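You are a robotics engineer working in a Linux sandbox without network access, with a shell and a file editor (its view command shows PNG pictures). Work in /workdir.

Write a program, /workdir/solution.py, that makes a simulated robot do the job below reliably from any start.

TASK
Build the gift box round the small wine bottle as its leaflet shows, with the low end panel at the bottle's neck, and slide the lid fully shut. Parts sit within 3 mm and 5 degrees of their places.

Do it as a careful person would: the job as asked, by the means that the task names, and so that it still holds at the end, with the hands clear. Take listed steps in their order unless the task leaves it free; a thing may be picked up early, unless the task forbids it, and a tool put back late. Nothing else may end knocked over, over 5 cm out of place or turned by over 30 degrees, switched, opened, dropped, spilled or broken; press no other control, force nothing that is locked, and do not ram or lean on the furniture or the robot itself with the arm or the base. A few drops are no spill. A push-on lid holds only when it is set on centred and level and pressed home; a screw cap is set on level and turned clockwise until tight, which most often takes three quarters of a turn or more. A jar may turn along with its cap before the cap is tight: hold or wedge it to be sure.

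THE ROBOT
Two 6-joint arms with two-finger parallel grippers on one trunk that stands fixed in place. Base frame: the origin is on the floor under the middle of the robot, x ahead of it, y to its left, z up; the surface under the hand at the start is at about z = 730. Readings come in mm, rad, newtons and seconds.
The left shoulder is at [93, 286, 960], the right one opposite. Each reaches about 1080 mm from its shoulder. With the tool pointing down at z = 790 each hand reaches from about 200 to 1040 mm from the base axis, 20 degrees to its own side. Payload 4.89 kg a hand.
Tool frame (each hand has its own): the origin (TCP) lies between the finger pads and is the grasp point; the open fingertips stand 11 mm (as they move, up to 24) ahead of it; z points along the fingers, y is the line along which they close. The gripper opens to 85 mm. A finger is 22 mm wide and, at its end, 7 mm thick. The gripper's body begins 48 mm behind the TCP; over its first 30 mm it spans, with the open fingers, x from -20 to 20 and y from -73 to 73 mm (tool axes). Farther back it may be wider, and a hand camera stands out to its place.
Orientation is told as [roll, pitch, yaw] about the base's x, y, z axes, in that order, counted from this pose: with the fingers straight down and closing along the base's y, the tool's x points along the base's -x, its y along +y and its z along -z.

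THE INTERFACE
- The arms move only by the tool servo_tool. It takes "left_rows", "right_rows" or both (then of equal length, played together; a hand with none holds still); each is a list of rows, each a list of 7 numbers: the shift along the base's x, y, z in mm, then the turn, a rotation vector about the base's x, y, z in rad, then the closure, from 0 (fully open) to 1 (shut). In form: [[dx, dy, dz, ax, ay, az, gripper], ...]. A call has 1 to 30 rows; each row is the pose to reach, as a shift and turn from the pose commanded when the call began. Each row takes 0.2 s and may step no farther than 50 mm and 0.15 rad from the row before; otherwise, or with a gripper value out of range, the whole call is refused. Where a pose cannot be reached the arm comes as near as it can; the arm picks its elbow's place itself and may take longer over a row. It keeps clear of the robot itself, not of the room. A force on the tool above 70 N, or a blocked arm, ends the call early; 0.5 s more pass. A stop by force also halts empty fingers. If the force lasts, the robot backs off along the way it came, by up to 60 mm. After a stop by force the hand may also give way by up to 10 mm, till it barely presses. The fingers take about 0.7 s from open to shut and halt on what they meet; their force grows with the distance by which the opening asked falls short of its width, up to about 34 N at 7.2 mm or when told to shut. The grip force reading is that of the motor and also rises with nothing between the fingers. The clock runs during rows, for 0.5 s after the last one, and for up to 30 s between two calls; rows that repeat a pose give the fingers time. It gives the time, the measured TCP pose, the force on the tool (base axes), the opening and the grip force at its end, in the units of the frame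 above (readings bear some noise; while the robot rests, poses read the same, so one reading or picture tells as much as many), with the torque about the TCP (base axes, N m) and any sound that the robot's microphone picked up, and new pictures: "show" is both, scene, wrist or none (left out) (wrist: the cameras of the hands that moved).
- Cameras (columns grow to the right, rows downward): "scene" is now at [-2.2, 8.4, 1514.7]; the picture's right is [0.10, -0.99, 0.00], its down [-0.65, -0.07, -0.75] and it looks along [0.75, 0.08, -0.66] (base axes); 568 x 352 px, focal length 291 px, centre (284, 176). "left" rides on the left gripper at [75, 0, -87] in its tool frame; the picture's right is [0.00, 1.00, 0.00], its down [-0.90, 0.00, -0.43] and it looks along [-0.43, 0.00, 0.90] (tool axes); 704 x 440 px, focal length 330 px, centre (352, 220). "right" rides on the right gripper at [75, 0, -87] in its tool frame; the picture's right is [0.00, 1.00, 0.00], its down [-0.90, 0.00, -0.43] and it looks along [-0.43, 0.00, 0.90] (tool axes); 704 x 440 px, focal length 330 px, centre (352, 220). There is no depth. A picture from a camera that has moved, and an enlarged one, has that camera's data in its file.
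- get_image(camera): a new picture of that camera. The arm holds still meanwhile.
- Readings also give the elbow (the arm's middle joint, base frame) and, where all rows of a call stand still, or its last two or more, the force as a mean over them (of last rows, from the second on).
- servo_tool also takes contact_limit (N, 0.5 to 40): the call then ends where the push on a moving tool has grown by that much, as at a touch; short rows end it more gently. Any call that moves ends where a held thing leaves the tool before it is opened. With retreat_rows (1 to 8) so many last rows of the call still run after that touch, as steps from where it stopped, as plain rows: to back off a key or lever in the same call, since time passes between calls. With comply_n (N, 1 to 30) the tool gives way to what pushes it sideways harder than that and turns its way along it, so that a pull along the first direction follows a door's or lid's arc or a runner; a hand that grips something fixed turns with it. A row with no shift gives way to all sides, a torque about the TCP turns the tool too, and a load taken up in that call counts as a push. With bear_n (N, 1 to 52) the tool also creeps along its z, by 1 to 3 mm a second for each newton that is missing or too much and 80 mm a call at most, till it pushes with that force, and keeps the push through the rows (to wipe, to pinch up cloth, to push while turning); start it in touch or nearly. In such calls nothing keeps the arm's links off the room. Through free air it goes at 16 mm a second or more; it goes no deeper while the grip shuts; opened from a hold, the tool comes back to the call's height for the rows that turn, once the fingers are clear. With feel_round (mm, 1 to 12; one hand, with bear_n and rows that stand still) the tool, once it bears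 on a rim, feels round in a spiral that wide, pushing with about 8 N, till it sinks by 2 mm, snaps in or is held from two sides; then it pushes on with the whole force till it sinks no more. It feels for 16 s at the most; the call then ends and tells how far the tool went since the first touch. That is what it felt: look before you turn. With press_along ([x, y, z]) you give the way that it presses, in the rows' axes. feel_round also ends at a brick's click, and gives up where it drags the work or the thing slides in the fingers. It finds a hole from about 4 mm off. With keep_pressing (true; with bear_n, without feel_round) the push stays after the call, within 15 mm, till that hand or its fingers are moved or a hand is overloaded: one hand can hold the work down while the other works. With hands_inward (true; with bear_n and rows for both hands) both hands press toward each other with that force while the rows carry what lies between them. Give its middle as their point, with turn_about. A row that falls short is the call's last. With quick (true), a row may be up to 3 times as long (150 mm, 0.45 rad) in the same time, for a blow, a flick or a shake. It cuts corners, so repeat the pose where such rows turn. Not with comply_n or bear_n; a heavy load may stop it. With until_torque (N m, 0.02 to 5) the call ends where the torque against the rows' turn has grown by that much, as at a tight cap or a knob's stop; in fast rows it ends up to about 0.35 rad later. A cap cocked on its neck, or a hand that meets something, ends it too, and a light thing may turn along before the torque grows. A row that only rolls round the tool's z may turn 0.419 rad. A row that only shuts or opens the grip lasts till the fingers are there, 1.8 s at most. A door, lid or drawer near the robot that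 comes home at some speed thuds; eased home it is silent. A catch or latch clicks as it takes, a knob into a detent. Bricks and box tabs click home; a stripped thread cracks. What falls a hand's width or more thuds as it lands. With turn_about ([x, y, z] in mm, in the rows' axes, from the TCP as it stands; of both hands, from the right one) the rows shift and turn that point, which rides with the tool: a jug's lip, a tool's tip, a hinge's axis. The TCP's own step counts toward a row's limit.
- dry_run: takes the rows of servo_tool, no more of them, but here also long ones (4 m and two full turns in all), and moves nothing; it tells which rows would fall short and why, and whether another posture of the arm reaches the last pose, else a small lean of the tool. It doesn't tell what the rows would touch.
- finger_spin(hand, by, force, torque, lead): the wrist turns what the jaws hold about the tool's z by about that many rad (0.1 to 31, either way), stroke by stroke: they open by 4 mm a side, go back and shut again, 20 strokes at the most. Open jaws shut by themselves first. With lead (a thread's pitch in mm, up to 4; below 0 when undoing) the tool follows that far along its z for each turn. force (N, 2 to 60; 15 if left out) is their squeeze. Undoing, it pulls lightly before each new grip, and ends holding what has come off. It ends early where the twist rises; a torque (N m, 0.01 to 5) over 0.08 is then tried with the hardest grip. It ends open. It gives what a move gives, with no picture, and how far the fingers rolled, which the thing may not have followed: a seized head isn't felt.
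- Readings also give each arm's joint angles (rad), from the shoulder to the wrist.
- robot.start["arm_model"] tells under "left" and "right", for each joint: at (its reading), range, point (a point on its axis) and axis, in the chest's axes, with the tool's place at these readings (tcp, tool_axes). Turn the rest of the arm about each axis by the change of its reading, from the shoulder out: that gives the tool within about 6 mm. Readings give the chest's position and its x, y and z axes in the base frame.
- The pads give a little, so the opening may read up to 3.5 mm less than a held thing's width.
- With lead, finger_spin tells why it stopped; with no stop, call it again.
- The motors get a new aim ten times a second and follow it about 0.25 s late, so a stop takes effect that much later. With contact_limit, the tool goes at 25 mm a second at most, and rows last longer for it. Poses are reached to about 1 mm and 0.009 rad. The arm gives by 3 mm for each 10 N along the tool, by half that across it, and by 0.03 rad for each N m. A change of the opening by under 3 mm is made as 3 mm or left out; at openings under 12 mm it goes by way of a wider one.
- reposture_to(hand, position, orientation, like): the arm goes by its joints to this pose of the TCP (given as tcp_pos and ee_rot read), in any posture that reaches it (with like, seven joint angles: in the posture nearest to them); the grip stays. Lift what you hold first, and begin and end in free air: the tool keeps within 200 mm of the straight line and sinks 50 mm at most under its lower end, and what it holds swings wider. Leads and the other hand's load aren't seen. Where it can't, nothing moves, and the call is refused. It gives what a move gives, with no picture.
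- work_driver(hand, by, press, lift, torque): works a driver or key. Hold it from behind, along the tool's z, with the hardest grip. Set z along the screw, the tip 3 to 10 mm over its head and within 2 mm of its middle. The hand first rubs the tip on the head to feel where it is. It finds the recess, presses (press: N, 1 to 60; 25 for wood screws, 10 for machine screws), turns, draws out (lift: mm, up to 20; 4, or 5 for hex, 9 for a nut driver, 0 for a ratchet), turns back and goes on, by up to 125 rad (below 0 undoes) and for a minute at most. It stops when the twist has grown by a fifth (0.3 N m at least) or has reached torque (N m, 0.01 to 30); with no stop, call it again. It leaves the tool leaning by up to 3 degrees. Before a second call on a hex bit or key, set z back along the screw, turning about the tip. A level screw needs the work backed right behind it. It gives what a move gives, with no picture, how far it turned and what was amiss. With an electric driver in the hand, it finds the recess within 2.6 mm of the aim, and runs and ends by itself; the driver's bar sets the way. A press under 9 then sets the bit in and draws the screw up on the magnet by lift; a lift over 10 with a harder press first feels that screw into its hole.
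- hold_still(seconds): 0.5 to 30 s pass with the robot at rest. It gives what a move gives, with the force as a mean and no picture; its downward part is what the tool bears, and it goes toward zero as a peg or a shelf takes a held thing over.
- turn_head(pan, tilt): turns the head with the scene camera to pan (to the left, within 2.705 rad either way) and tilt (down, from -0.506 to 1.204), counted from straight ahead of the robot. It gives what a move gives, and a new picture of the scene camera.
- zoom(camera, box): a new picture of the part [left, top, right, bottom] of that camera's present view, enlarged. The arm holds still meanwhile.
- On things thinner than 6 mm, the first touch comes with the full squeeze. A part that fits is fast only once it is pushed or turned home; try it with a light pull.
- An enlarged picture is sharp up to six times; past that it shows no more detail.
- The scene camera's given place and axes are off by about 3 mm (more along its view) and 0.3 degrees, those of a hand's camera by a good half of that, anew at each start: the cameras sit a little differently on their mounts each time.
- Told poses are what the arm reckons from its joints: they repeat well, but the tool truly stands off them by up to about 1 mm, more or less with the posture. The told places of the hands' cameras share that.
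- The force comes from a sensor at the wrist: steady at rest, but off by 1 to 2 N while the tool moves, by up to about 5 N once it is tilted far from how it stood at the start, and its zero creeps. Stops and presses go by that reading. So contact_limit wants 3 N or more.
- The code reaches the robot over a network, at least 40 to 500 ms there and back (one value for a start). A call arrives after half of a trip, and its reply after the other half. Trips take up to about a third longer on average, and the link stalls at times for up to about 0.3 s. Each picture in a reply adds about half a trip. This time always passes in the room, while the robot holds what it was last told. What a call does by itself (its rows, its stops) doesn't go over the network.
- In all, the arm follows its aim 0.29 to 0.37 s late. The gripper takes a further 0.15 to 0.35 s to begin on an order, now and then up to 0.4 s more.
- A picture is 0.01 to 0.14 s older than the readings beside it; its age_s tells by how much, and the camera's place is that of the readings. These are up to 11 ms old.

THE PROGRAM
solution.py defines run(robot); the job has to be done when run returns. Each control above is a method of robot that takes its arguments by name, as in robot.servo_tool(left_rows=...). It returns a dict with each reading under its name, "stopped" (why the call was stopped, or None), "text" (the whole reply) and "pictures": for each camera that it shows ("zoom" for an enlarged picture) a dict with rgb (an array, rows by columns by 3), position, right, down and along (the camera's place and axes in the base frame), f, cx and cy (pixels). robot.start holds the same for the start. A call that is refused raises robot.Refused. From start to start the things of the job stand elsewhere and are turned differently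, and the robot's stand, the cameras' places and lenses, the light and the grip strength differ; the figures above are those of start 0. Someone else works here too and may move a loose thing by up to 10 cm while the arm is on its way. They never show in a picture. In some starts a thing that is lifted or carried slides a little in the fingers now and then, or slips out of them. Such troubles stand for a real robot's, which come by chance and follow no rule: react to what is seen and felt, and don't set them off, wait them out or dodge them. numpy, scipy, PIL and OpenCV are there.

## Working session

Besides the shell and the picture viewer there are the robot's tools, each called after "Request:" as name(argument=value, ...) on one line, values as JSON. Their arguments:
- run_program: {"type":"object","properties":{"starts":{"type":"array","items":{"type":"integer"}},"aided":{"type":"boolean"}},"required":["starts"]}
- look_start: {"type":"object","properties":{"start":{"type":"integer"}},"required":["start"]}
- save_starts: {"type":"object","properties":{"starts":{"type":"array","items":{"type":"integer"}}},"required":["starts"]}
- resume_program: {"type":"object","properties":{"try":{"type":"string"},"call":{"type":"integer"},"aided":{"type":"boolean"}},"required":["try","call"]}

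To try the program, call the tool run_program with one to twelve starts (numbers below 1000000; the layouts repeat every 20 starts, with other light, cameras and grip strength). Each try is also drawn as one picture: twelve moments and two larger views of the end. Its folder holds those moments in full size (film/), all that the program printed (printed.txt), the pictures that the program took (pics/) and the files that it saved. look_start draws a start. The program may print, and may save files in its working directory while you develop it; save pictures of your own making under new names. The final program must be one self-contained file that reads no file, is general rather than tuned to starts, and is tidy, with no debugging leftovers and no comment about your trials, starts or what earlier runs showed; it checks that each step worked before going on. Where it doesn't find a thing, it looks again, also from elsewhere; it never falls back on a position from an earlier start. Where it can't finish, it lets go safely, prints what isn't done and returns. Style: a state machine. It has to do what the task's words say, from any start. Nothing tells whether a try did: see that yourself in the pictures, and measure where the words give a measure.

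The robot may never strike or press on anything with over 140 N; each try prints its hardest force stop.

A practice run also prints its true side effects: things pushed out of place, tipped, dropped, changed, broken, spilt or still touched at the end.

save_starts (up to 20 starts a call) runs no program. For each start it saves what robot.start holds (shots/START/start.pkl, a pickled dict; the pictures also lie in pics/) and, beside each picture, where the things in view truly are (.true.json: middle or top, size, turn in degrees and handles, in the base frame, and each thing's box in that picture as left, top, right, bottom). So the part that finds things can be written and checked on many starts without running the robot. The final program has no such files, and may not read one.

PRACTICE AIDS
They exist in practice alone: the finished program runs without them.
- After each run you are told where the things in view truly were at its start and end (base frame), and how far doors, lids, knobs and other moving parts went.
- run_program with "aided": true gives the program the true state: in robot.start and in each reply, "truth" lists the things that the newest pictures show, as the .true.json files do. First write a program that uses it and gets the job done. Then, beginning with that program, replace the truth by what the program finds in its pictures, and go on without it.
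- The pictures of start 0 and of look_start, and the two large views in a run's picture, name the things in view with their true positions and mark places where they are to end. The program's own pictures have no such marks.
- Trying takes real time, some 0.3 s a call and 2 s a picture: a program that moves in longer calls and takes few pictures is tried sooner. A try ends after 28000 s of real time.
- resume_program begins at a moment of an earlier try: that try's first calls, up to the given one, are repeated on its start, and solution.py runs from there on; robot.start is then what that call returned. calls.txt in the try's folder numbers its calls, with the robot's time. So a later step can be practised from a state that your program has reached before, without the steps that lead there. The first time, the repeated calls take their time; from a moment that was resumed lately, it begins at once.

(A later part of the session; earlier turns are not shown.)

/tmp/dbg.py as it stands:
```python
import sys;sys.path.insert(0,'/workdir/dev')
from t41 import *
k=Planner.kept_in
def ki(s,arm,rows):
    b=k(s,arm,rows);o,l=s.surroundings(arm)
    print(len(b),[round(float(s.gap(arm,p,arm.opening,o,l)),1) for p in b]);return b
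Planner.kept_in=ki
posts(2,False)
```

```bash
cd /workdir; cat dev/src/b_models.py; cat dev/src/e_bench.py
```

```text
# ---------------------------------------------------------------------------- models of the things

def edge(start, end, normal_a, normal_b):
    """Marks along an edge. Each is four rows: point, direction, the normals of its two faces.

    Long edges are marked more thinly, so that they don't outvote the short ones.
    """
    length = np.linalg.norm(end - start)
    count = int(1.8 * np.sqrt(length))
    points = start + np.outer((np.arange(count) + 0.5) / count, end - start)
    return np.array([[point, (end - start) / length, normal_a, normal_b] for point in points])


def prism(outline, low, high, axes=(X, Y, Z)):
    """Marks on the outer edges of a counter-clockwise outline drawn out along the third axis."""
    ring = np.array(outline, float) @ np.array(axes[:2])
    up = axes[2]
    sides = unit(np.roll(ring, -1, 0) - ring)
    normal = np.cross(axes[0], axes[1])
    outward = np.cross(sides, normal)
    marks = []
    for k, (point, following) in enumerate(zip(ring, np.roll(ring, -1, 0))):
        marks.append(edge(point + low * up, following + low * up, outward[k], -up))
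        marks.append(edge(point + high * up, following + high * up, outward[k], up))
        if np.cross(sides[k - 1], sides[k]) @ normal > 0.6:
            marks.append(edge(point + low * up, point + high * up, outward[k - 1], outward[k]))
    return np.concatenate(marks)


def block(x0, x1, y0, y1, z0, z1):
    return prism([(x0, y0), (x1, y0), (x1, y1), (x0, y1)], z0, z1)


def rim(x, y, half_x, half_y):
    """Marks round a rectangle that is seen from above at z = 0."""
    marks = block(x - half_x, x + half_x, y - half_y, y + half_y, -10, 0)
    marks = marks[marks[:, 0, 2] == 0]
    marks[:, 2:] = Z
    return marks


class Shape:
    """A solid: `solids` are its boxes, of which `trim` are walnut, and `marks` lie on its edges."""

    def __init__(self, spans, marks=None, trim=()):
        self.solids, self.trim = boxes(*spans, *trim), boxes(*trim)
        self.marks = np.concatenate(marks or [block(*span) for span in (*spans, *trim)])
        self.corners = corners(self.solids).reshape(-1, 3)
        self.middle = (self.corners.min(0) + self.corners.max(0)) / 2

    def marks_for(self, eye):
        """The marks that are turned to an eye, given in the shape's own frame."""
        sight = unit(eye - self.marks[:, 0])
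        facing = np.einsum('nkj,nj->nk', self.marks[:, 2:], sight)
        outline = (facing.max(1) > 0.02) & (facing.min(1) <= 0.02)
        return self.marks[outline | (facing.min(1) > 0.15)]


class BottleShape(Shape):
    """A solid of revolution about z, whose outline depends on where it is seen from.

    To an eye close by, the glass mirrors too much to show a true outline.
    """
    PROFILE = np.array([(0, 26), (107, 26), (142, 13), (157, 13), (158, 13.3), (196, 13.3)])

    def __init__(self):
        spans = [(-a, a, -b, b, 0, 107) for a, b in ((26, 3), (3, 26), (23, 12), (12, 23), (18.5, 18.5))]
        spans += [(-13, 13, -13, 13, 107, 126)]
        spans += [(-a, a, -b, b, 126, 196) for a, b in ((13.3, 3), (3, 13.3), (11.5, 7), (7, 11.5))]
        rings = []
        for radius, z, end in ((25.3, 0.3, -Z), (13.3, 158, None), (13.3, 196, Z)):
            for angle in np.radians(np.arange(0, 360, 8)):
                out = np.cos(angle) * X + np.sin(angle) * Y
                rings.append([[radius * out + z * Z, np.cross(Z, out), out, out if end is None else end]])
        super().__init__(spans, rings)

    def marks_for(self, eye):
        if np.linalg.norm(eye - self.middle) < 140:
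            return self.marks[:0]
        z = np.append(np.arange(4.0, 158, 6.0), np.arange(159.0, 196, 3.0))
        radius = np.interp(z, *self.PROFILE.T)
        slope = (np.interp(z + 2, *self.PROFILE.T) - np.interp(z - 2, *self.PROFILE.T)) / 4
        cosine = (radius + slope * (eye[2] - z)) / np.hypot(eye[0], eye[1])
        z, radius, slope, cosine = (v[np.abs(cosine) < 0.95] for v in (z, radius, slope, cosine))
        marks = [super().marks_for(eye)]
        for side in (-1, 1):
            angle = np.arctan2(eye[1], eye[0]) + side * np.arccos(cosine)
            out = np.outer(np.cos(angle), X) + np.outer(np.sin(angle), Y)
            points = radius[:, None] * out + np.outer(z, Z)
            marks.append(np.stack([points, unit(slope[:, None] * out + Z), out, out], 1))
        return np.concatenate(marks)


def cradle_shape(half, height, radius):
    """A plate whose notch is an arc round the bottle's axis, which lies 40 above its foot."""
    limit = np.arccos((40 - height) / radius)
    arc = [(radius * np.sin(a), 40 - radius * np.cos(a)) for a in np.linspace(limit, -limit, 8)]
    outline = [(-half, 0), (half, 0), (half, height), *arc, (-half, height)]
    spans = [(-half, half, -4, 4, 0, 40 - radius)]
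    spans += [(s * arc[0][0], s * half, -4, 4, 0, height) for s in (-1, 1)]
    spans += [(s * arc[2][0], s * half, -4, 4, 0, arc[2][1]) for s in (-1, 1)]
    return Shape(spans, [prism(outline, -4, 4, (X, Z, Y))])


def post_shape():
    """Grooves run down the +x and +y faces; z = 0 is the shoulder above the tenon."""
    outline = [(-9, -9), (9, -9), (9, -3.3), (4.7, -3.3), (4.7, 3.3), (9, 3.3), (9, 9),
               (3.3, 9), (3.3, 4.7), (-3.3, 4.7), (-3.3, 9), (-9, 9)]
    tenon = (-6, 6, -6, 6, -7.5, 0)
    spans = [(-9, 4.7, -9, 4.7, 0, 76), (0, 9, -9, -3.3, 0, 76), (-9, -3.3, 0, 9, 0, 76),
             (3.3, 9, 3.3, 9, 0, 76), tenon]
    below = block(-6, 6, -6, 6, -7, 0)
    return Shape(spans, [prism(outline, 0, 76), below[below[:, 0, 2] < 0]])


def end_panel_shape(height, *trim):
    """A plate whose lowest 2 mm are tapered, which alone tells which way up a plain one lies."""
    taper = [[(s * (45.8 + 0.6 * z), t * (1.8 + 0.6 * z), z), unit((0.6 * s, 0.6 * t, 1)), s * X, t * Y]
             for s in (-1, 1) for t in (-1, 1) for z in np.linspace(0.4, 1.0, 4)]
    spans = [(-47, 47, -3, 3, 2, height), (-45.8, 45.8, -1.8, 1.8, 0, 2)]
    strips = [block(*span) for span in trim]
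    strips = [marks[(marks[:, 0, 2] < height) & (np.abs(marks[:, 0, 1]) == 4)] for marks in strips]
    return Shape(spans, [block(-47, 47, -3, 3, 0, height), taper, *strips], trim)


def lid_shape():
    """The tapered nose is at -x and the handle at +x; z = 0 is the underside."""
    outline = [(-111, -40.5), (-107, -42.5), (111, -42.5), (111, 42.5), (-107, 42.5), (-111, 40.5)]
    plate = prism(outline, 0, 6)
    nose = plate[:, 0, 0] < -110
    plate[nose, 0, 2] = 1.2 + 0.6 * plate[nose, 0, 2]
    handle = (95, 110, -25.5, 25.5, 6, 21.5)
    return Shape([(-111, 111, -42.5, 42.5, 0, 6)], [plate, block(*handle)], [handle])


@dataclass(frozen=True, eq=False)
class Kind:
    """A sort of part.

    spots:      for each of its materials, points inside it that show this material
    material:   what it is made of apart from its trim, if that is the same all over
    sites:      where fingers can take it, best first: the axis along which they close, the box between them
    twins:      turns about z that leave it as it was
    lookalikes: turns about z that change it only a little
    entries:    how far before its seat it meets the box, each time anew
    pauses:     how far before its seat it is looked at again
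    way_out:    the floor's direction from which it comes
    play:       how far it may lie off its seat: along the floor's y, upward, and as a lean
    joint:      what holds it in the box
    sag:        how far its weight may tilt it against the pads
    """
    name: str
    shape: Shape
    spots: dict
    material: str
    sites: tuple
    twins: tuple = (0,)
    lookalikes: tuple = ()
    entries: tuple = (7.5,)
    pauses: tuple = ()
    way_out: tuple = (0, 0, 1)
    play: tuple = (0.4, 3.0, 1.5)
    joint: str = 'cradles'
    sag: float = 0.25

    def flips(self):
        """The distinct quarter turns about its middle after which it fills much the same room."""
        size, middle, flips = np.ptp(self.shape.corners, axis=0), self.shape.middle, []
        for turn in QUARTER_TURNS:
            flip = from_axes(*turn, middle) @ frame(-middle)
            known = any(is_near(flip, other @ level(0, 0, 0, twin), 1, 1) for other in flips for twin in self.twins)
            if not known and np.allclose(np.abs(turn) @ size, size, atol=8):
                flips.append(flip)
        return flips


def panel_kind(name, shape, half, height, face, twins, more_sites=()):
    sites = [(1, (x - 11, x + 11, *face, height - 18, height)) for x in (0, -half / 2, half / 2)]
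    sites += [(2, (x - 11, x + 11, -3, 3, 0, height)) for x in (0, -half / 2, half / 2, 11 - half, half - 11)]
    sites += [(1, (x - 11, x + 11, -3, 3, 0, 18)) for x in (0, -half / 2, half / 2)]
    sites += [(1, (s * (half - 18), s * half, -3, 3, 14, 36)) for s in (-1, 1)]
    spots = {'pine': grid((3 - half, half - 3, (half - 3) / 4), 0, (3, height - 3, (height - 6) / 4))}
    return Kind(name, shape, spots, 'pine', (*sites, *more_sites), twins,
                entries=(76.0,), pauses=(80.0,), joint='grooves')


def cradle_kind(name, half, height, radius, sites):
    points = grid((2.5 - half, half - 2.5, (half - 2.5) / 4), 0, (2.5, height - 2.5, (height - 5) / 4))
    spots = {'cherry': points[np.linalg.norm(points - 40 * Z, axis=1) > radius + 2]}
    horns = [(2, (s * (half - 14), s * half, -4, 4, 0, height)) for s in (-1, 1)]
    return Kind(name, cradle_shape(half, height, radius), spots, 'cherry', (*sites, *horns), (0, 180),
                play=(0.4, 3.0, 3.0), joint='socket')


# Plates have x along their length, y across their faces and z = 0 at their lower edge.
POST = Kind('corner post', post_shape(), {'walnut': grid((-5, 5, 10), (-5, 5, 10), (-3, 73, 9.5))}, 'walnut',
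            tuple((axis, (-9, 9, -9, 9, z, z + 30)) for z in (46, 23, 0) for axis in (0, 1)),
            lookalikes=(90, 180, 270), play=(0.4, 3.0, 3.0), joint='socket')
FOOT_CRADLE = cradle_kind('foot cradle', 35, 27, 26.4,
                          ((0, (-35, 35, -4, 4, 11, 27)), (0, (-35, 35, -4, 4, 0, 16)),
                           (1, (9, 31, -4, 4, 10, 21)), (1, (-31, -9, -4, 4, 10, 21)), (2, (-11, 11, -4, 4, 0, 16))))
NECK_CRADLE = cradle_kind('neck cradle', 22, 37, 13.4, ((1, (-11, 11, -4, 4, 11, 29)), (0, (-22, 22, -4, 4, 15, 37))))
BOTTLE = Kind('bottle', BottleShape(),
              {'capsule': grid((-6, 6, 12), (-6, 6, 12), (163, 191, 7)),
               'glass': grid((-12, 12, 24), (-12, 12, 24), (8, 116, 18))}, None,
              ((0, (-26, 26, -9, 9, 67, 89)), (0, (-26, 26, -9, 9, 82, 104))), tuple(range(0, 360, 10)),
              entries=(10.0,), play=(3.0, 3.0, 1.5))
RAILS = [(-98.6, 98.6, 3, 13, 71, 76), (-98.6, 98.6, 3, 13, 58.7, 64.7)]
SIDE_PANEL = panel_kind('side panel', Shape([(-103, 103, -3, 3, 0, 76)], trim=RAILS), 103, 76, (-3, 13), (0,),
                        [(2, (x - 11, x + 11, 4, 13, 58.7, 76)) for x in (-50, 50)])
STRIPS = [(-42.5, 42.5, 3, 4, 70.7, 76), (-42.5, 42.5, -4, -3, 70.7, 76)]
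TALL_PANEL = panel_kind('tall end panel', end_panel_shape(76, *STRIPS), 47, 76, (-4, 4), (0, 180))
LOW_PANEL = panel_kind('low end panel', end_panel_shape(64), 47, 64, (-3, 3), (0, 180))
LID = Kind('lid', lid_shape(), {'pine': grid((-106, 90, 28), (-38, 38, 19), (3, 3, 1))}, 'pine',
           ((0, (94.5, 110.5, -11, 11, 9, 24)),),
           entries=(222.0, 204.0, 6.0), pauses=(180.0, 100.0, 25.0), way_out=(0, -1, 0), play=(3.0, 0.2, 0.1),
           joint='rails', sag=0.5)

# The box floor has z = 0 at its top and the bottle's foot towards +y.
FLOOR = Shape([(-67, 67, -123, 123, -14, 0)],
              [rim(0, 0, 67, 123), rim(0, 60, 35.2, 4.2), rim(0, -72, 22.2, 4.2)]
              + [rim(x, y, 6.2, 6.2) for x in (-52, 52) for y in (-108, 108)])

# The leaflet's steps, each with its part's seat in the floor's frame.
STEPS = [(POST, level(52, 108, 0, 180)), (POST, level(52, -108, 0, 90)),
         (POST, level(-52, 108, 0, -90)), (POST, level(-52, -108, 0, 0)),
         (FOOT_CRADLE, level(0, 60, -7.7)), (NECK_CRADLE, level(0, -72, -7.7)),
         (BOTTLE, frame((0, 97.0, 32), 90 * X)),
         (SIDE_PANEL, level(52, 0, 0, 90)), (SIDE_PANEL, level(-52, 0, 0, -90)),
         (TALL_PANEL, level(0, 108, 0)), (LOW_PANEL, level(0, -108, 0)),
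         (LID, level(0, -6, 64.8, -90))]

# The kit's frame is that of the floor as it is laid out on the board.
TABLE_HEIGHT, TABLE_TOP, BOARD_TOP = 730.0, -26.0, -14.0
BOARD = Shape([(-170, 140, -440, 440, TABLE_TOP, BOARD_TOP)])
RACK_SPANS = [(-148, -112, -395, -185, BOARD_TOP, 0), (-135, -84, 177, 423, BOARD_TOP, -1),
              (-84, 75, 177, 423, BOARD_TOP, 11)]
RACKS = Shape(RACK_SPANS + [(-56, 16, -385, -190, BOARD_TOP, 2)], [block(*span) for span in RACK_SPANS])
PINE_RACKS = [0, 3]
TABLE_SPAN = np.array([(-240, -585), (200, 585)])
LEAFLET_SLOPE = np.array([(161, 0, -28), (307, 0, 237)])
TABLE_AND_LEAFLETS = np.concatenate([boxes((-900, 900, -1200, 1200, -90, TABLE_TOP)), beam(*LEAFLET_SLOPE, Y, 880, 8)])
RACKED = [(POST, level(-130, y, 0, yaw)) for y, yaw in ((-215, 0), (-265, -90), (-315, -90), (-365, 180))]
RACKED += [(NECK_CRADLE, level(-115, 236, -9, -90)), (SIDE_PANEL, level(50, 300, -9, -90)),
           (SIDE_PANEL, level(-5, 300, -9, -90)), (TALL_PANEL, level(-60, 236, -9, -90)),
           (LOW_PANEL, level(-60, 364, -9, -90)), (LID, level(-20, -286, 2, -90))]


class Body:
    """A shape at the pose where it is believed to be, with its material if that is the same all over."""

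    def __init__(self, shape, pose, material=None):
        self.shape, self.pose, self.material = shape, pose, material

    @property
    def solids(self):
        return placed_boxes(self.pose, self.shape.solids)

    @property
    def middle(self):
        return placed(self.pose, self.shape.middle)

    @property
    def corners(self):
        return placed(self.pose, self.shape.corners)


class Part(Body):
    """A part of the kit.

    `step` is the number of the step that built it in, if one has; a part is `askew` if it
    doesn't sit well there and no hand can get at it.
    """

    def __init__(self, kind, pose):
        super().__init__(kind.shape, pose, kind.material)
        self.kind, self.step, self.askew = kind, None, False


# ---------------------------------------------------------------------------- what stands on the table

SEEN = 0.5
HINTED, DOUBTFUL, FOUND = 40, 70, 100


def find_kit(view):
    """The kit's rough pose, from the teal of its board as seen from above; None if it isn't seen.

    The camera's colour cast is not known yet, so the best of several is taken.
    """
    cell, half = 5.0, 100
    xs, ys = np.arange(-200, 1800, cell), np.arange(-1200, 1200, cell)
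    ground = np.stack([*np.meshgrid(xs, ys), np.full((len(ys), len(xs)), TABLE_HEIGHT + BOARD_TOP - TABLE_TOP)], -1)
    casts = np.exp(grid((-0.16, 0.16, 0.16), 0, (-0.16, 0.16, 0.16)))
    teals = [view.read(likeness(view.image * cast, 'teal'), ground).astype(np.float32) for cast in casts]
    offsets = np.stack(np.meshgrid(*[np.arange(-half, half + 1) * cell] * 2), -1)
< truncated lines 298-306 >
...2.0), teals):
        turned = cv2.warpAffine(pattern, cv2.getRotationMatrix2D((half, half), -yaw, 1), pattern.shape)
        _, score, _, (i, j) = cv2.minMaxLoc(cv2.matchTemplate(teal, turned, cv2.TM_CCORR))
        if score > best[0]:
            best = (score, level(xs[i + half], ys[j + half], TABLE_HEIGHT - TABLE_TOP, yaw))
    return best[1]


class Bench:
    """The believed poses of the kit's fixtures and parts, and the ways to measure them."""

    def __init__(self, kit):
        self.board, self.racks, self.floor = Body(BOARD, kit), Body(RACKS, kit), Body(FLOOR, kit)
        self.parts = [Part(kind, kit @ home) for kind, home in RACKED]
        self.missing = [Part(BOTTLE, kit @ frame((80, -390, BOARD_TOP))), Part(FOOT_CRADLE, kit @ frame((0, 300, 0)))]
        self.doubted, self.shaken = [], False

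    @property
    def bodies(self):
        return [self.board, self.racks, self.floor, *self.parts]

    @property
    def box(self):
        return [self.floor] + [part for part in self.parts if part.step is not None]

    def obstacles(self, *without):
        group = [body.solids for body in self.bodies if body not in without]
        group += [placed_boxes(level(*part.middle[:2], TABLE_HEIGHT), boxes((-130, 130, -130, 130, 0, 210)))
                  for part in self.missing if part.kind is BOTTLE]
        return np.concatenate(group + [placed_boxes(self.board.pose, TABLE_AND_LEAFLETS)])

    def seat(self, step, short=0.0):
        """The pose of a step's part in the box, or `short` mm before it gets there."""
        return shifted(self.floor.pose @ STEPS[step][1], short * self.way_out(step))

    def way_out(self, step):
        return self.floor.pose[:3, :3] @ STEPS[step][0].way_out

    def shortfall(self, part, step):
        """How far a part still is from its seat, along its way in."""
        return (part.middle - placed(self.seat(step), part.shape.middle)) @ self.way_out(step)

    def is_engaged(self, part, step):
        """Whether a part sits in the box on the way to its seat."""
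        short, lean = self.shortfall(part, step), 12 if part.kind.joint == 'socket' else 5
        return short < part.kind.entries[0] - 2 and is_near(part.pose, self.seat(step, short), 4, lean)

    def place_box(self, x, y, yaw):
        self.floor.pose = level(x, y, self.board.pose[2, 3], yaw)
        for part in self.box[1:]:
            part.pose = self.seat(part.step)

    def next_step(self):
        return min(set(range(len(STEPS) + 1)) - {part.step for part in self.parts})

    def lose(self, part):
        """Notes that a part is no longer where it was believed to be, and may have hit the box."""
        self.parts.remove(part)
        self.missing.append(part)
        self.shaken = True

    def ground(self, points):
        """The height of the table, board, rack or floor under each point."""
        heights = np.full(len(points), self.board.pose[2, 3] + TABLE_TOP)
        for box in np.concatenate([self.board.solids, self.racks.solids, self.floor.solids]):
            over = (np.abs((points - box[3]) @ box[:2].T) < box[4, :2]).all(1)
            heights[over] = np.maximum(heights[over], box[3, 2] + box[4, 2])
        return heights

    def showing(self, material):
        """The boxes of the known things that show a material; any wood may look like walnut in the shade."""
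        group = [part.solids for part in self.parts if material in (*part.kind.spots, 'walnut')]
        group += [self.floor.solids, self.racks.solids[PINE_RACKS]] if material == 'pine' else []
        return np.concatenate(group + [placed_boxes(self.board.pose, TABLE_AND_LEAFLETS[1:])])

    def support(self, views, *bodies):
        """The share of the bodies' visible edges that the pictures confirm."""
        values = confirmations(views, bodies, self.bodies)
        return np.count_nonzero(values) / max(20, len(values))

    def measure_kit(self, views, reach, camera_spread=None):
        """Fits the whole kit as it was laid out, and with it the cameras' common error."""
        kit = Freedom(self.bodies, (20, 20, 0, 0, 0, 3), self.board.pose)
        features = [self.board, self.racks, self.floor, *(p for p in self.parts if p.kind is LID)]
        span, turn = (-reach, reach, reach / 8), (-reach / 8, reach / 8, reach / 32)
        search(views[:1], features, self.bodies, kit, grid(span, span, 0, 0, 0, turn), reach / 12)
        fit(views[:1], features, self.bodies, [kit], (4, 3))
        if camera_spread:
            camera = Freedom(views, camera_spread)
            fit(views, [self.floor], self.bodies, [kit, camera], (14, 10, 7, 5, 3))
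            fit(views, features, self.bodies, [kit, camera], (3, 2, 2))
            return camera.motion
        return None

    def measure_head(self, views, kit):
        """The error of the head's camera, given the kit's pose."""
        change = kit @ inverse(self.board.pose)
        for body in self.bodies:
            body.pose = change @ body.pose
        camera = Freedom(views, (3, 3, 5, 0.3, 0.3, 0.3))
        span = (-0.9, 0.9, 0.06)
        search(views, self.bodies, self.bodies, camera, grid(0, 0, 0, span, span, 0), 1.5)
        fit(views, self.bodies, self.bodies, [camera], (5, 4, 3, 2, 2))
        return camera.motion

    def tell_apart(self, views, part):
        """Turns a part to one of its lookalikes, if the pictures confirm that one better."""
        poses = [part.pose @ level(0, 0, 0, yaw) for yaw in (0, *part.kind.lookalikes)]
        merits = []
        for part.pose in poses:
            merits.append(self.support(views, part) + 0.04 * (not merits))
        part.pose = poses[np.argmax(merits)]

    def measure_loose(self, views, part, reach=10.0):
        """Fits a part that lies or stands near where it is believed to be; gives its support."""
        spread = (8, 8, 0.3, 0.7, 0.7, 8)
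        freedom = Freedom([part], spread, level(*part.middle))
        for share in (1, 0.3):
            span, turn = (-reach * share, reach * share, reach * share / 8), (-9 * share, 9 * share, 1.5 * share)
            search(views, [part], self.bodies, freedom, grid(span, span, 0, 0, 0, turn), reach * share / 10)
        fit(views, [part], self.bodies, [freedom], (4, 3, 2, 2))
        self.tell_apart(views, part)
        return max(self.support(views, part), self.support(views[:1], part) - 0.15)

    def box_fitting(self, views):
        """The bodies by which the box is fitted, and the freedoms: its own and those of the farther cameras."""
        cameras = [Freedom([view], (1.0, 1.0, 1.0, 0.03, 0.03, 0.05)) for view in views[1:]]
        features = [body for body in self.box if body.shape is not BOTTLE.shape]
        return features, [Freedom(self.box, (4, 4, 0.5, 0.1, 0.1, 2), self.floor.pose), *cameras]

    def measure_box(self, views):
        """Fits the floor, which lies loose on the board, with all that is built on it.

        The cameras disagree a little. The first is the one that counts; the others are shifted to suit it.
        """
        self.place_box(*self.floor.pose[:2, 3], heading(self.floor.pose[:3, 0]))
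        features, freedoms = self.box_fitting(views)
        for reach, step in ((24, 2), (4, 0.5)):
            span, turn = (-reach, reach, step), (-reach / 4, reach / 4, step / 2)
            search(views, features, self.bodies, freedoms[0], grid(span, span, 0, 0, 0, turn), step / 2)
        fit(views, features, self.bodies, freedoms, (6, 4, 3, 2))
        if self.support(views[:1], *features) < 0.8:
            together = Freedom([*self.box, *views[1:]], (4, 4, 0, 0, 0, 0), self.floor.pose)
            search(views[:1], features, self.bodies, together, grid((-6, 6, 0.3), (-6, 6, 0.3), 0, 0, 0, 0), 0.3)
            fit(views, features, self.bodies, self.box_fitting(views)[1], (6, 4, 3, 2))
        return self.support(views, *features)

    def find_box(self, views):
        """Searches far and wide for a box that has been moved; if none is seen, it is left where it was."""
        last = np.append(self.floor.pose[:2, 3], heading(self.floor.pose[:3, 0]))
        for change in sorted(grid((-120, 120, 40), (-120, 120, 40), (-12, 12, 12)), key=np.linalg.norm):
            self.place_box(*(last + change))
            if self.measure_box(views) > 0.7:
                return
        self.place_box(*last)

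    def measure_held(self, views, arm):
        """Fits a held part, which can slide and turn between the pads; gives its support.

        The last fit takes in the box, so that the cameras' errors drop out between the two.
        """
        part, expected, pads = arm.load, arm.load.pose, arm.pose @ frame(10 * Z)
        spread, finds = (8, 0.7, 8, part.kind.sag, 12, 0.7), []
        lengthwise = np.append(pads[:3, :3].T @ expected[:3, 2] * (1, 0, 1), (0, 0, 0))
        slides = [slide * lengthwise for slide in (-24, 24)]
        for start in [np.zeros(6), *slides, *((0, 0, 0, 0, pivot, 0) for pivot in (20, -20, 40, -40))]:
            part.pose = expected
            slip = Freedom([part], spread, pads)
            slip.add(start)
            for reach in (14, 5, 2):
                span = (-reach, reach, reach / 8)
                search(views, [part], self.bodies, slip, grid(span, 0, span, 0, span, 0), reach / 10)
            fit(views, [part], self.bodies, [slip], (4, 3, 2, 2))
            finds.append((self.support(views, part) - np.linalg.norm(start) / 400, part.pose))
            if finds[0][0] > 0.8:
                break
        part.pose = max(finds, key=lambda find: find[0])[1]
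        if is_near(expected, part.pose, 2.2, 1.5) and part.kind is not BOTTLE:
            part.pose, spread = expected, (0.35, 0.5, 0.35, part.kind.sag, 0.3, 0.4)
        features, freedoms = self.box_fitting(views)
        fit(views, [part, *features], self.bodies, [Freedom([part], spread, pads), *freedoms], (4, 3, 2, 2))
        arm.carry(part)
        return self.support(views, part)

    def measure_fetched(self, views, arm):
        """Fits a held part that may lie flipped against what was believed, now that more of it shows."""
        part, believed = arm.load, arm.load.pose
        finds = [(self.measure_held(views, arm) + 0.08, part.pose)]
        for flip in part.kind.flips if finds[0][0] < 0.8 else ():
            part.pose = believed @ flip
            finds.append((self.measure_held(views, arm), part.pose))
        part.pose = max(finds, key=lambda find: find[0])[1]
        arm.carry(part)

    def measure_freely(self, views, part, spread):
        """Fits a part that may have shifted and tilted any way, by about `spread` mm and degrees."""
        freedom = Freedom([part], [spread] * 6, level(*part.middle))
        span = (-2 * spread, 2 * spread, spread / 4)
        for ranges in ((span, span, span, 0, 0, 0), (0, 0, 0, span, span, span)):
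            search(views, [part], self.bodies, freedom, grid(*ranges), max(0.7, spread / 4))
        fit(views, [part], self.bodies, [freedom], (6, 4, 3, 2, 2))
        return self.support(views, part)

    def measure_seated(self, views, part):
        """Fits a part that has been let go at its seat; gives its support."""
        along, up, lean = part.kind.play
        pivot = level(*part.pose[:3, 3], heading(self.floor.pose[:3, 0]))
        freedom = Freedom([part], (0.4, along, up, lean, lean, 1), pivot)
        tilts = (-3 * lean, 3 * lean, lean / 6)
        for ranges in ((0, (-3 * along, 3 * along, 0.6), (-up, 3 * up, 0.6), 0, 0, 0), (0, 0, 0, tilts, tilts, 0)):
            search(views, [part], self.bodies, freedom, grid(*ranges))
        fit(views, [part], self.bodies, [freedom], (4, 3, 2, 2))
        if self.is_newest(part):
            self.tell_apart(views, part)
        return self.support(views, part)

    def is_in_sight(self, views, part):
        return sum(map(len, traces_of(views, [part], self.bodies))) > 50

    def is_newest(self, part):
        return part.step == max(built.step for built in self.box[1:])

    def seating(self, views, part):
        """Where the pictures show a built part, with their support, and whether that is at its seat.

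        The newest part is judged more strictly, since it is easily put right.
        """
        seat, middle = part.pose, part.middle
        distance, angle = (2.2, 3) if self.is_newest(part) else (3.0, 4)
        confirmed = self.measure_seated(views, part)
        found, sits = part.pose, np.linalg.norm(part.middle - middle) < distance and apart(seat, part.pose)[1] < angle
        part.pose = seat
        return found, confirmed, sits and confirmed > SEEN

    def rebalance(self, view):
        """A picture with much of the wall in it comes out bluish; the grey of the table tells by how much."""
        strip = grid((-230, 150, 10), (470, 570, 10), 0) + (TABLE_TOP + 1) * Z
        points = placed(self.board.pose, np.concatenate([strip, strip * (1, -1, 1)]))
        points = points[view.shows(points, np.concatenate([body.solids for body in self.bodies]))]
        if len(points) > 100:
            colour = np.median(view.sample(view.project(points)[None])[0], 0)
            view.image *= np.clip(TABLE_TINT * colour[1] / colour, (1, 1, 0.88), (1.12, 1, 1))

    def locate(self, views, lost):
        """Searches pictures of one place for a lost part; gives the evidence for the best find, and the find.

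        Each confirmed mark on an edge counts for it, each other one against it, and so do the
        colours. It may have stayed where it was or fallen into its rack or seat, and is unlikely
        to be upside down. It can't be where another part is, unless it is a plate that has knocked
        a small one away.
        """
        for view in views:
            self.rebalance(view)
        finder = Finder(self, lost.kind, views)
        firm = [part for part in self.parts if lost.material != 'pine' or part.kind.joint != 'socket']
        others = np.concatenate([part.solids for part in firm])

        def weighed(pose):
            part = Part(lost.kind, pose)
            self.measure_freely(views, part, 4.0)
            evidence = np.sum(confirmations(views, [part], self.bodies) - 0.4) + 25 * finder.colour_merit(part.pose)
            evidence += 10 * min(0, part.pose[:3, 2] @ lost.pose[:3, 2])
            return evidence if clearance(part.solids, others) > -6 else -np.inf, part

        homes = [self.board.pose @ home for kind, home in RACKED if kind is lost.kind]
        homes += [self.floor.pose @ seat for kind, seat in STEPS if kind is lost.kind]
        homes = [home for home in homes if all(apart(home, part.pose)[0] > 12 for part in self.parts)]
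        finds = sorted(map(weighed, [lost.pose, *homes, *finder.best_poses(5)]), key=lambda find: -find[0])
        finds += [weighed(part.pose @ flip) for _, part in finds[:2] for flip in lost.kind.flips]
        evidence, part = max(finds, key=lambda find: find[0])
        part.pose = finder.levelled(part.pose)
        return evidence, part
```

```bash
cd /workdir; grep -n " old \|seated\|SETBACK" runs/054_start3003/log.txt | head -32 | cut -c1-150; cd dev; python3 - <<'E'
import cv2
im=cv2.imread('/workdir/runs/054_start3003/m079_old.jpg');print(im.shape)
E
cp /workdir/runs/054_start3003/m079_old.jpg /tmp/b.jpg; grep -n "review\|choose step 10" -A6 /workdir/runs/054_start3003/log.txt | head -70 | cut -c1-140
```

```text
88:   17 seated d [ 0.2  0.1 -0.4] [ 0.2 -0.  -0.3] sup [0.94, 0.89, 0.26] 0.66 at [785.8 228.3 790.5] 0.2s
126:   20 seated d [ 0.1 -0.1  0. ] [ 0.1 -0.1  0.1] sup [0.92, 0.93, 0.82] 0.88 at [787.3  13.4 790.8] 0.2s
147:  SETBACK the corner post has slipped out of the fingers
196:   29 seated d [0.3 0.1 0.2] [ 0.2 -0.  -0.5] sup [0.98, 0.83, 0.86] 0.88 at [681.7 227.8 790.8] 0.2s
217:  SETBACK the corner post has slipped out of the fingers
263:  SETBACK the corner post sticks 6 mm before its seat
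283:   39 seated d [-0.1  0.2  0.1] [0.1 0.  0.3] sup [0.93, 0.99, 0.9] 0.94 at [682.6  13.3 790.3] 0.3s
318:   42 seated d [0.4 0.1 0.2] [ 0.1  0.  -0.1] sup [0.96, 0.78, 0.81] 0.85 at [733.9 180.  762.4] 0.2s
351:   45 seated d [ 0.1 -0.3  0. ] [ 0.5 -0.1  0.2] sup [0.74, 0.77, 0.91] 0.82 at [734.6  47.9 767.3] 0.4s
394:   49 seated d [0.3 0.5 0.7] [-0.2 -0.   0.1] sup [0.71, 0.87, 0.69] 0.76 at [735.  120.8 789.4] 0.3s
452:   54 seated d [ 0.1  0.1 -0.2] [-0.  -0.5  0. ] sup [0.98, 0.92, 0.89] 0.92 at [781.1 120.4 794.2] 0.2s
508:   59 old 1 d [2.3 0.  0.6] [0.1 3.3 0.5] 0.63
509:   60 old 5 d [ 2.2 -1.  -0. ] [2.6 5.7 0.6] 0.38
510:   61 seated d [ 0.  -0.8  8.6] [0.3 0.4 0.2] sup [0.76, 0.32, 0.63] 0.56 at [687.  119.  802.8] 0.3s
511:   62 old 6 d [1.2 1.1 0.2] [0.2 0.  0.4] 0.56
512:   63 old 2 d [-0.6 -0.2  1.1] [ 0.4 -0.6 -0.1] 0.56
520:   64 seated d [0.1 0.4 0.7] [-0.1  0.2  0.1] sup [0.95, 0.96] 0.95 at [686.9 119.5 794.2] 0.1s
528:   65 seated d [ 0.4 -0.2 -1.6] [ 0.4  1.1 -0.1] sup [0.84, 0.92] 0.88 at [734.8  47.8 765.3] 0.1s
584:   70 old 5 d [0.9 0.6 1.2] [-1.8  1.8 -0.8] 0.53
585:   71 seated d [-0.6  0.   2.6] [ 0.2 -0.5  0.5] sup [0.84, 0.88, 0.75] 0.82 at [733.5 227.8 796.7] 0.2s
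586:   72 old 6 d [0.1 1.2 1. ] [ 0.  -0.   0.1] 0.58
587:   73 old 3 d [-0.8  0.1  1.9] [ 0.1 -1.3 -0.1] 0.57
595:   74 seated d [0.2 0.4 0.2] [ 0.2  0.2 -0.4] sup [0.64, 0.8] 0.7 at [734.3 228.2 793.6] 0.1s
616:   77 old 1 d [2.4 0.  0.1] [-0.   3.8  0.6] 0.61
627:   79 old 1 d [2.1 0.2 0.2] [-0.1  3.5  0.4] 0.63
628:   80 old 2 d [-0.2 -0.1  0.5] [ 0.1 -0.4  0. ] 0.53
687:  SETBACK the low end panel does not find its grooves
695:   82 old 1 d [ 1.8 -0.   0.1] [0.1 2.7 0.5] 0.6
706:   84 old 1 d [ 1.2 -0.1  0.1] [ 0.5  1.9 -0.1] 0.58
735:  SETBACK the low end panel has caught and moved in the fingers
743:   87 old 1 d [1.2 0.  3. ] [0.1 1.9 0.3] 0.55
754:   89 old 1 d [2.3 0.2 0.1] [-0.   3.9  0.1] 0.57
(424, 661, 3)
514:review step 9 call 323 t 648 real 1158
515-      e l 83 fast [-0.26, 0.09, 0.3] [0.11, 0.08, 0.14]
516-      b l [-0.6, 0.04, 0.14] 79 [-0.45, -0.05, 0.51] [0.04, 0.06, 0.11]
517-      e l 65 fast [0.33, -0.21, 0.29] [0.17, -0.03, 0.15]
518-      b l [-0.61, 0.05, 0.14] 79 [0.13, 0.24, 0.44] [0.16, -0.02, 0.19]
519-   63 box d [-0.1 -0.5 -0.5] [ 0.1 -0.1  0. ] sup [0.86, 0.98] 0.86 at [733.8 119.3 748.6] 0.6s
520-   64 seated d [0.1 0.4 0.7] [-0.1  0.2  0.1] sup [0.95, 0.96] 0.95 at [686.9 119.5 794.2] 0.1s
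--
522:review step 9 call 327 t 654 real 1165
523-      e l 99 fast [0.35, 0.61, 0.42] [0.23, 0.1, 0.17]
524-      b l [-0.62, 0.04, 0.15] 176 [0.04, 0.49, 0.64] [0.1, 0.1, 0.1]
525-      e l 3 fast [-0.04, 0.36, 0.23] [-0.0, -0.0, 0.27]
526-      b l [-0.61, 0.04, 0.14] 51 [0.19, 0.3, 0.14] [-0.06, -0.0, 0.26]
527-   64 box d [0.3 0.8 0.5] [0. 0. 0.] sup [0.86, 0.79] 0.84 at [734.1 120.  749.1] 0.6s
528-   65 seated d [ 0.4 -0.2 -1.6] [ 0.4  1.1 -0.1] sup [0.84, 0.92] 0.88 at [734.8  47.8 765.3] 0.1s
--
589:review step 10 call 363 t 714 real 1280
590-      e l 96 fast [-0.38, 0.04, 0.22] [0.06, -0.15, 0.01]
591-      b l [-0.63, 0.04, 0.12] 164 [-0.46, -0.1, -0.11] [0.01, -0.09, 0.07]
592-      e l 116 fast [0.52, 0.54, 0.73] [-0.1, 0.16, 0.11]
593-      b l [-0.63, 0.03, 0.12] -169 [0.28, 0.45, 0.58] [-0.12, 0.18, 0.11]
594-   73 box d [-0.   0.1 -0.6] [-0.  -0.1  0. ] sup [0.8, 1.0] 0.8 at [734.3 119.8 748.4] 1.0s
595-   74 seated d [0.2 0.4 0.2] [ 0.2  0.2 -0.4] sup [0.64, 0.8] 0.7 at [734.3 228.2 793.6] 0.1s
596:choose step 10 call 367 t 722 real 1292
597-   plan low end panel left cost 1.5 [-0.   0.  72.9] [ 0.  0. -1.] w 6.0 26.0 True 
598-approach step 10 call 367 t 722 real 1293
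599-      e l 250 fast [-0.2, 0.66, -0.09] [-0.11, -0.0, 0.1]
600-      b l [-0.63, 0.03, 0.12] -89 [-0.2, 0.37, -0.23] [-0.16, -0.0, 0.1]
601-   75 loose d [ 0.4  0.3 -0.5] [ 0.1  0.3 -0. ] sup [1.0, 0.92] 0.95 at [674.4 485.1 778.5] 0.1s
602-grip step 10 call 370 t 728 real 1302
--
1454:choose step 10 call 1066 t 1730 real 2584
1455-search step 10 call 1066 t 1730 real 2584
1456-   127 locate 1 low end panel [673.5 628.2 762. ] [-0. -0.  1.] 180 71.95 1.3s
1457-   128 locate 1 low end panel [644.7  50.2 827.7] [ 0.8 -0.   0.5] 89 45.91 1.1s
1458-   129 locate 1 low end panel [682.7 -99.3 799.3] [0.4 0.1 0.9] 84 22.2 1.2s
1459-   130 locate 1 low end panel [669.5 624.5 762. ] [-0. -0.  1.] -0 72.17 1.2s
1460-      e l 281 fast [0.23, 0.47, 0.2] [-0.02, 0.03, 0.05]
--
1467:choose step 10 call 1081 t 1750 real 2611
1468-   plan low end panel left cost 1.5 [-0.   0.  72.9] [ 0.  0. -1.] w 6.0 26.0 True 
1469-approach step 10 call 1081 t 1750 real 2611
1470-      e l 111 fast [0.18, -0.28, -0.01] [0.0, 0.09, -0.09]
1471-      b l [-0.65, 0.02, 0.1] 179 [0.12, 0.01, 0.0] [0.0, 0.05, -0.01]
1472-   132 loose d [0.4 1.1 0.5] [ 1.2 -0.4  0. ] sup [0.91, 0.97] 0.96 at [671.1 625.9 762.5] 0.1s
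1473-grip step 10 call 1084 t 1761 real 2618
--
1496:choose step 10 call 1095 t 1790 real 2645
1497:review step 10 call 1095 t 1790 real 2645
1498-      e r 707 fast [-0.19, 0.44, -0.48] [0.07, 0.01, -0.14]
1499-      b r [-0.14, 0.75, 0.41] -119 [-0.05, 0.42, -0.23] [0.06, 0.02, -0.15]
1500-      e r 114 fast [0.29, 0.08, 0.12] [-0.05, 0.08, 0.02]
1501-      b r [-0.14, 0.75, 0.4] -63 [0.14, -0.1, -0.01] [-0.06, 0.09, -0.05]
1502-   137 box d [ 0.   1.6 -0.9] [0.1 0.  0.1] sup [0.98, 0.93] 0.88 at [733.6 121.8 748.8] 0.7s
1503-   138 seated d [0.3 3.7 0.4] [-0.5 -0.  -0. ] sup [0.82, 0.84] 0.83 at [733.9 124.4 788.2] 0.1s
```

View /tmp/b.jpg

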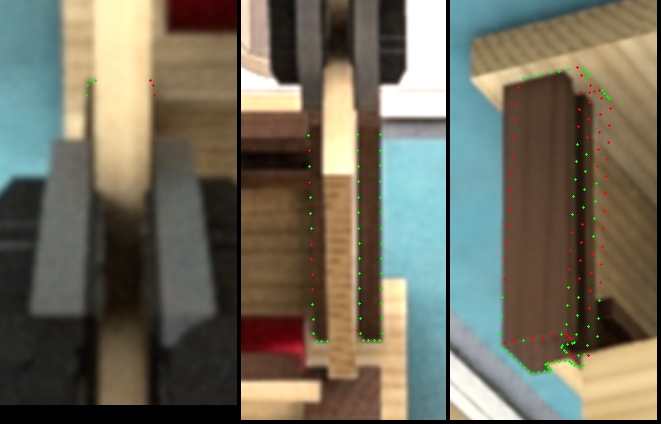

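```bash
cd /workdir; python3 - <<'E'
import cv2,numpy as np
ims=[cv2.imread('/workdir/runs/054_start3003/m%03d_held.jpg'%n) for n in (76,85,133)]
w=max(i.shape[1] for i in ims)
ims=[cv2.copyMakeBorder(i,0,4,0,w-i.shape[1],cv2.BORDER_CONSTANT) for i in ims]
im=np.vstack(ims);print(im.shape);cv2.imwrite('/tmp/b.png',im)
E
cat dev/logged.py; cat dev/dbg.py
```

```text
(1284, 650, 3)
"""dev only: logs states and measurements, saves overlays and checkpoints"""
import sys,pickle,time,os,copy; sys.path.insert(0,'/workdir/dev')
import core
from dbg import *
np.set_printoptions(precision=1,suppress=True,linewidth=200)
LOG=[];N=[0];JOB=[None]
def log(*a):
    with open('log.txt','a') as f: print(*a,file=f)
class Tap:
    def __init__(s,r): s.r=r;s.start=r.start;s.Refused=r.Refused;s.n=0;s.t=0;s.truth=None
    def __getattr__(s,k):
        f=getattr(s.r,k)
        def g(**kw):
            out=f(**kw);s.n+=1;s.t=out.get('t',s.t)
            if out.get('truth'): s.truth=out['truth']
            if out.get('stopped') or 'heard' in out['text'] or 'out of reach' in out['text']:
                log('   !',s.n,str(out.get('stopped'))[:120],[l[:80] for l in out['text'].split('\n') if 'heard' in l or 'reach' in l])
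            if k=='hold_still': log('     w',*[(out[a+'_ft_force'][2],out.get(a+'_mean force',[0,0,'-'])[2]) for a in ('left','right')])
            if 'contact_limit' in kw:
                a='left' if 'left_rows' in kw else 'right';log('     f',np.array(out[a+'_tcp_pos']),np.array(out[a+'_ft_force']),np.array(out[a+'_wrist_torque'])*100)
            return out
        return g
def keep(tag,views,bodies,bench):
    N[0]+=1
    ims=[]
    for v in views:
        c=around(v,bodies[:1],25);sc=min(3,max(1,420/max(c[2]-c[0],c[3]-c[1],1)))
        ims.append(overlay(v,bodies,bench.bodies,sc,c,1.5))
    try: sheet(ims,f'm{N[0]:03d}_{tag}.jpg',sum(i.shape[1]+4 for i in ims))
    except Exception as e: pass
def dump(tag,views,args,bench):
    vs=[]
    for v in views:
        w=copy.copy(v);w.image=cv2.imencode('.png',np.clip(v.image+.5,0,255).astype(np.uint8))[1];vs.append(w)
    B=[(b.kind.name if hasattr(b,'kind') else None,b.pose,getattr(b,'step',None)) for b in bench.bodies]
    pickle.dump((vs,B,args),open(f'm{N[0]+1:03d}_{tag}.pkl','wb'))
def wrap(name,pick):
    f=getattr(Bench,name)
    def g(self,views,*a,**k):
        if getattr(self,'quiet',0): return f(self,views,*a,**k)
        body=pick(self,*a);before=body.pose;mid=body.middle
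        if name=='measure_seated' and JOB[0].plan and body is not JOB[0].plan.part:
            r=f(self,views,*a,**k);d=body.middle-mid;t=turn_between(before,body.pose)
            if np.linalg.norm(d)>1.3 or np.linalg.norm(t)>1.6 or r<.6:
                dump('old',views,(self.bodies.index(body),None),self);keep('old',views,[body],self);log('  ',N[0],'old',body.step,'d',d,t,round(r,2))
            return r
        dump(name[8:],views,(self.bodies.index(body) if body in self.bodies else None,a[0].pose if name=='measure_held' else None),self) if name!='measure_box' else None
        t=time.time();r=f(self,views,*a,**k)
        sup=[round(float(self.support([v],body)),2) for v in views]
        if name!='measure_box': keep(name[8:],views,[body]+[b for b in self.box if b is not body],self)
        log('  ',N[0],name[8:],'d',body.middle-mid,turn_between(before,body.pose),'sup',sup,round(r,2) if np.isscalar(r) else vec(r)*[1,1,1,10,10,10] if r is not None else '','at',body.middle,f'{time.time()-t:.1f}s')
        return r
    setattr(Bench,name,g)
for n,p in (('measure_kit',lambda s,*a:s.floor),('measure_head',lambda s,*a:s.floor),('measure_box',lambda s:s.floor),('measure_loose',lambda s,p,*a:p),('measure_seated',lambda s,p:p),('measure_freely',lambda s,p,*a:p),('measure_held',lambda s,a:a.load)): wrap(n,p)
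_loc=Bench.locate
def locate(self,views,lost,*a):
    kind=lost.kind;dump('locate',views,(kind.name,lost.pose),self)
    self.quiet=1;t=time.time();res=_loc(self,views,lost,*a);r=res[::-1];self.quiet=0
    if r[0]: keep('locate',views,[r[0]],self)
    else: N[0]+=1
    log('  ',N[0],'locate',len(views),kind.name,r[0] and f'{r[0].middle} {r[0].pose[:3,2]} {heading(r[0].pose[:3,0]):.0f}',round(r[1],2),f'{time.time()-t:.1f}s');return res
Bench.locate=locate
_fo=Arm.follow
def follow(self,poses,**o):
    before=self.aim;r=_fo(self,poses,**o)
    if not r: log('      e',self.name[0],int(apart(before,self.aim)[0]),'slow' if o else 'fast',np.round(self.pose[:3,3]-self.aim[:3,3],2).tolist(),np.round(turn_between(self.aim,self.pose),2).tolist())
    return r
Arm.follow=follow
_si=Arm.sight
def sight(self,p):
    _si(self,p);log('      b',self.name[0],np.round(self.bias,2).tolist(),int(heading(self.pose[:3,0])),np.round(self.pose[:3,3]-getattr(self,'aim',self.pose)[:3,3],2).tolist(),np.round(turn_between(getattr(self,'aim',self.pose),self.pose),2).tolist())
Arm.sight=sight
STATES='survey calibrate choose search approach grip lift offer take_over carry align insert release inspect recover finish review find_grooves give_up lay_nose shove'.split()
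KINDS={k.name:k for k,_ in STEPS}
def save(job,n):
    b,c=job.bench,job.cameras;o=copy.copy(c.whole['scene']);o.image=None
    pickle.dump(dict(board=b.board.pose,floor=b.floor.pose,parts=[(p.kind.name,p.pose,p.step) for p in b.parts],missing=[(p.kind.name,p.pose) for p in b.missing],doubted=[b.parts.index(p) for p in b.doubted],
        mounts=c.mounts,gains=c.gains,overview=o,arms=[(a.bias,a.asked,a.aim) for a in job.arms]),open(f'cp{n}.pkl','wb'))
def restore(robot,path):
    d=pickle.load(open(path,'rb'))
    run=os.path.dirname(path);st=pickle.load(open(run+'/start.pkl','rb'));now=robot.start
    tap=Tap(robot);tap.start=st;job=Job(tap);tap.start={**st,**{k:v for k,v in now.items() if k!='pictures'}}
    b=job.bench=Bench(d['board']);b.floor.pose=d['floor'];b.parts=[];job.planner=Planner(b,job.arms)
    for n,p,s in d['parts']: q=Part(KINDS[n],p);q.step=s;b.parts.append(q)
    b.missing=[Part(KINDS[n],x) for n,x in d['missing']];b.doubted=[b.parts[i] for i in d.get('doubted',[])];b.shaken=bool(b.missing);c=job.cameras
    c.mounts,c.gains,c.whole['scene']=d['mounts'],d['gains'],d['overview']
    for a,(bias,asked,*aim) in zip(job.arms,d['arms']): a.bias=bias;a.sightings=10;a.asked=asked;a.read(tap.start);a.aim=aim[0] if aim else a.pose
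    job.survey=job.choose;job.calibrated=True;tap.n=int(path.split('/cp')[1][:-4])
    pickle.dump(st,open('start.pkl','wb'))
    return tap,job
RNG=[None]
SPAN=[.1,.95]
def force_drop(job,tap,far=None):
    arm=job.plan.arm;rng=RNG[0];part=arm.load
    goal=job.bench.seat(job.step,part.kind.entries[0]+HOVER_GAP)@inverse(arm.hold)
    rows=job.planner.way(arm,goal) or [arm.aim];k=max(1,int(len(rows)*rng.uniform(*SPAN)))
    if k>20: arm.follow(rows[:k-5]);rows=rows[k-5:];k=5
    rows=rows[:k+2];cl=1-(arm.opening+9)/85
    R=[[*(p[:3,3]-arm.aim[:3,3]),*np.radians(turn_between(arm.aim,p)),1.0 if i<k-2 else max(cl,0)] for i,p in enumerate(rows+rows[-1:]*3)]
    r=arm.robot.servo_tool(**{arm.name+'_rows':np.array(R).tolist()},show='none');arm.read(r);arm.aim=rows[-1] if not r['stopped'] else arm.pose
    log('   FORCED DROP',part.kind.name,k,placed(inverse(job.bench.board.pose),part.middle))
    arm.asked=0.0
    job.move(arm,[arm.aim]*5)
    raise Setback('forced drop did not fall')
def dropper(count,choices=(0,1,2,3,4,5,7,8,9,10)):
    todo=[]
    def f(job):
        if not todo: todo.append(set(RNG[0].choice(choices,count,replace=False).tolist()))
        if job.step in todo[0]: todo[0].remove(job.step);return True
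    return f
def run(robot,stop=None,cp=None,drops=None,seed=0):
    if cp: tap,job=restore(robot,cp)
    else:
        tap=Tap(robot);job=Job(tap);pickle.dump(dict(robot.start),open('start.pkl','wb'))
    t0=time.time();JOB[0]=job;RNG[0]=np.random.default_rng(seed+int(np.sum(tap.start['pictures']['scene']['rgb'])))
    def w(n):
        f=getattr(job,n)
        def g():
            if stop and stop(job,n): return None
            log(f'{n} step {job.step} call {tap.n} t {tap.t:.0f} real {time.time()-t0:.0f}')
            if n=='choose': save(job,tap.n)
            if n in('choose','insert','find_grooves','finish') and tap.truth:
                log('   T',*[f"{t['name'].split()[-1]}{t['centre']}y{t['yaw']}t{t['tilt']}" for t in tap.truth if 'wine bottle' in t['name'] or 'floor' in t['name']])
            try:
                if n=='carry' and drops and drops(job): force_drop(job,tap)
                r=f()
            except (Setback,robot.Refused) as e: log('  SETBACK',e);raise
            if n=='choose' and r and r.__name__ in('approach','shove') and job.plan.grasp:
                p=job.plan;log('   plan',p.part.kind.name,p.arm.name,'cost',round(p.cost,1),p.grasp.pose[:3,3],p.grasp.pose[:3,2],'w',p.grasp.width,p.opening,p.direct,p.shove if p.shove is not None else '')
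            if n=='insert': log('   short',round(job.short,1))
            if n=='grip': log('   opening',job.plan.arm.opening)
            if n=='inspect': pass
            return r
        g.__name__=n;setattr(job,n,g)
    for n in STATES:
        if hasattr(job,n): w(n)
    job.run();print('setbacks',job.setbacks,'real',round(time.time()-t0))
import cv2,numpy as np
from core import *
def overlay(view,bodies,scenery,scale=2,crop=None,gain=1.0):
    im=np.clip(view.image*gain,0,255).astype(np.uint8)[:,:,::-1]
    im=cv2.resize(im,None,fx=scale,fy=scale,interpolation=cv2.INTER_CUBIC)
    for t in traces_of([view],bodies,scenery) if bodies else []:
        t.match(2);m=t.misses()
        for p,s,e in zip(t.pixels,t.strength,m):
            c=(0,255,0) if s>0 and abs(e)<1.3 else (0,0,255)
            q=((p+0.5)*scale-0.5).round().astype(int)
            cv2.circle(im,tuple(map(int,q)),1 if scale>=1.5 else 0,c,-1)
    if crop is not None:
        x0,y0,x1,y1=(np.array(crop)*scale).astype(int);im=im[max(y0,0):y1,max(x0,0):x1]
    return im
def around(view,bodies,pad=15):
    px=view.project(np.concatenate([b.corners for b in bodies]))
    return [*np.clip(px.min(0)-pad,0,view.size),*np.clip(px.max(0)+pad,0,view.size)]
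def sheet(ims,name,width=1500):
    rows=[];row=[];w=0
    for im in ims:
        if im.size==0: continue
        if im.shape[1]>width: im=cv2.resize(im,None,fx=width/im.shape[1],fy=width/im.shape[1],interpolation=cv2.INTER_AREA)[:,:width]
        if w+im.shape[1]>width: rows.append(row);row=[];w=0
        row.append(im);w+=im.shape[1]+4
    rows.append(row)
    H=sum(max(i.shape[0] for i in r)+4 for r in rows)
    M=np.zeros((H,width,3),np.uint8);y=0
    for r in rows:
        x=0
        for i in r: M[y:y+i.shape[0],x:x+i.shape[1]]=i;x+=i.shape[1]+4
        y+=max(i.shape[0] for i in r)+4
    cv2.imwrite(name,M)
def vec(pose): return np.r_[pose[:3,3],Rotation.from_matrix(pose[:3,:3]).as_rotvec(degrees=True)]
def layouts():
    import re
    L={};s=None
    for line in open('/workdir/tab.txt'):
        if line.startswith('---'): s=int(line.split()[1]);L[s]={};continue
        m=re.match(r'\s+([a-z ]+?)\s+\[(.*?)\] \[(.*?)\] (\S+) (\S+)',line)
        if m: L[s][m.group(1)]=(np.array(eval(m.group(2))),float(m.group(4)),float(m.group(5)))
    for s in L: L[s]['K']=L[s]['small sliding lid'][0]+[20,286,-13]
    return L
class FakeRobot:
    def __init__(s,n):
        import pickle
        s.start=pickle.load(open(f'/workdir/shots/{n}/start.pkl','rb'))
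```

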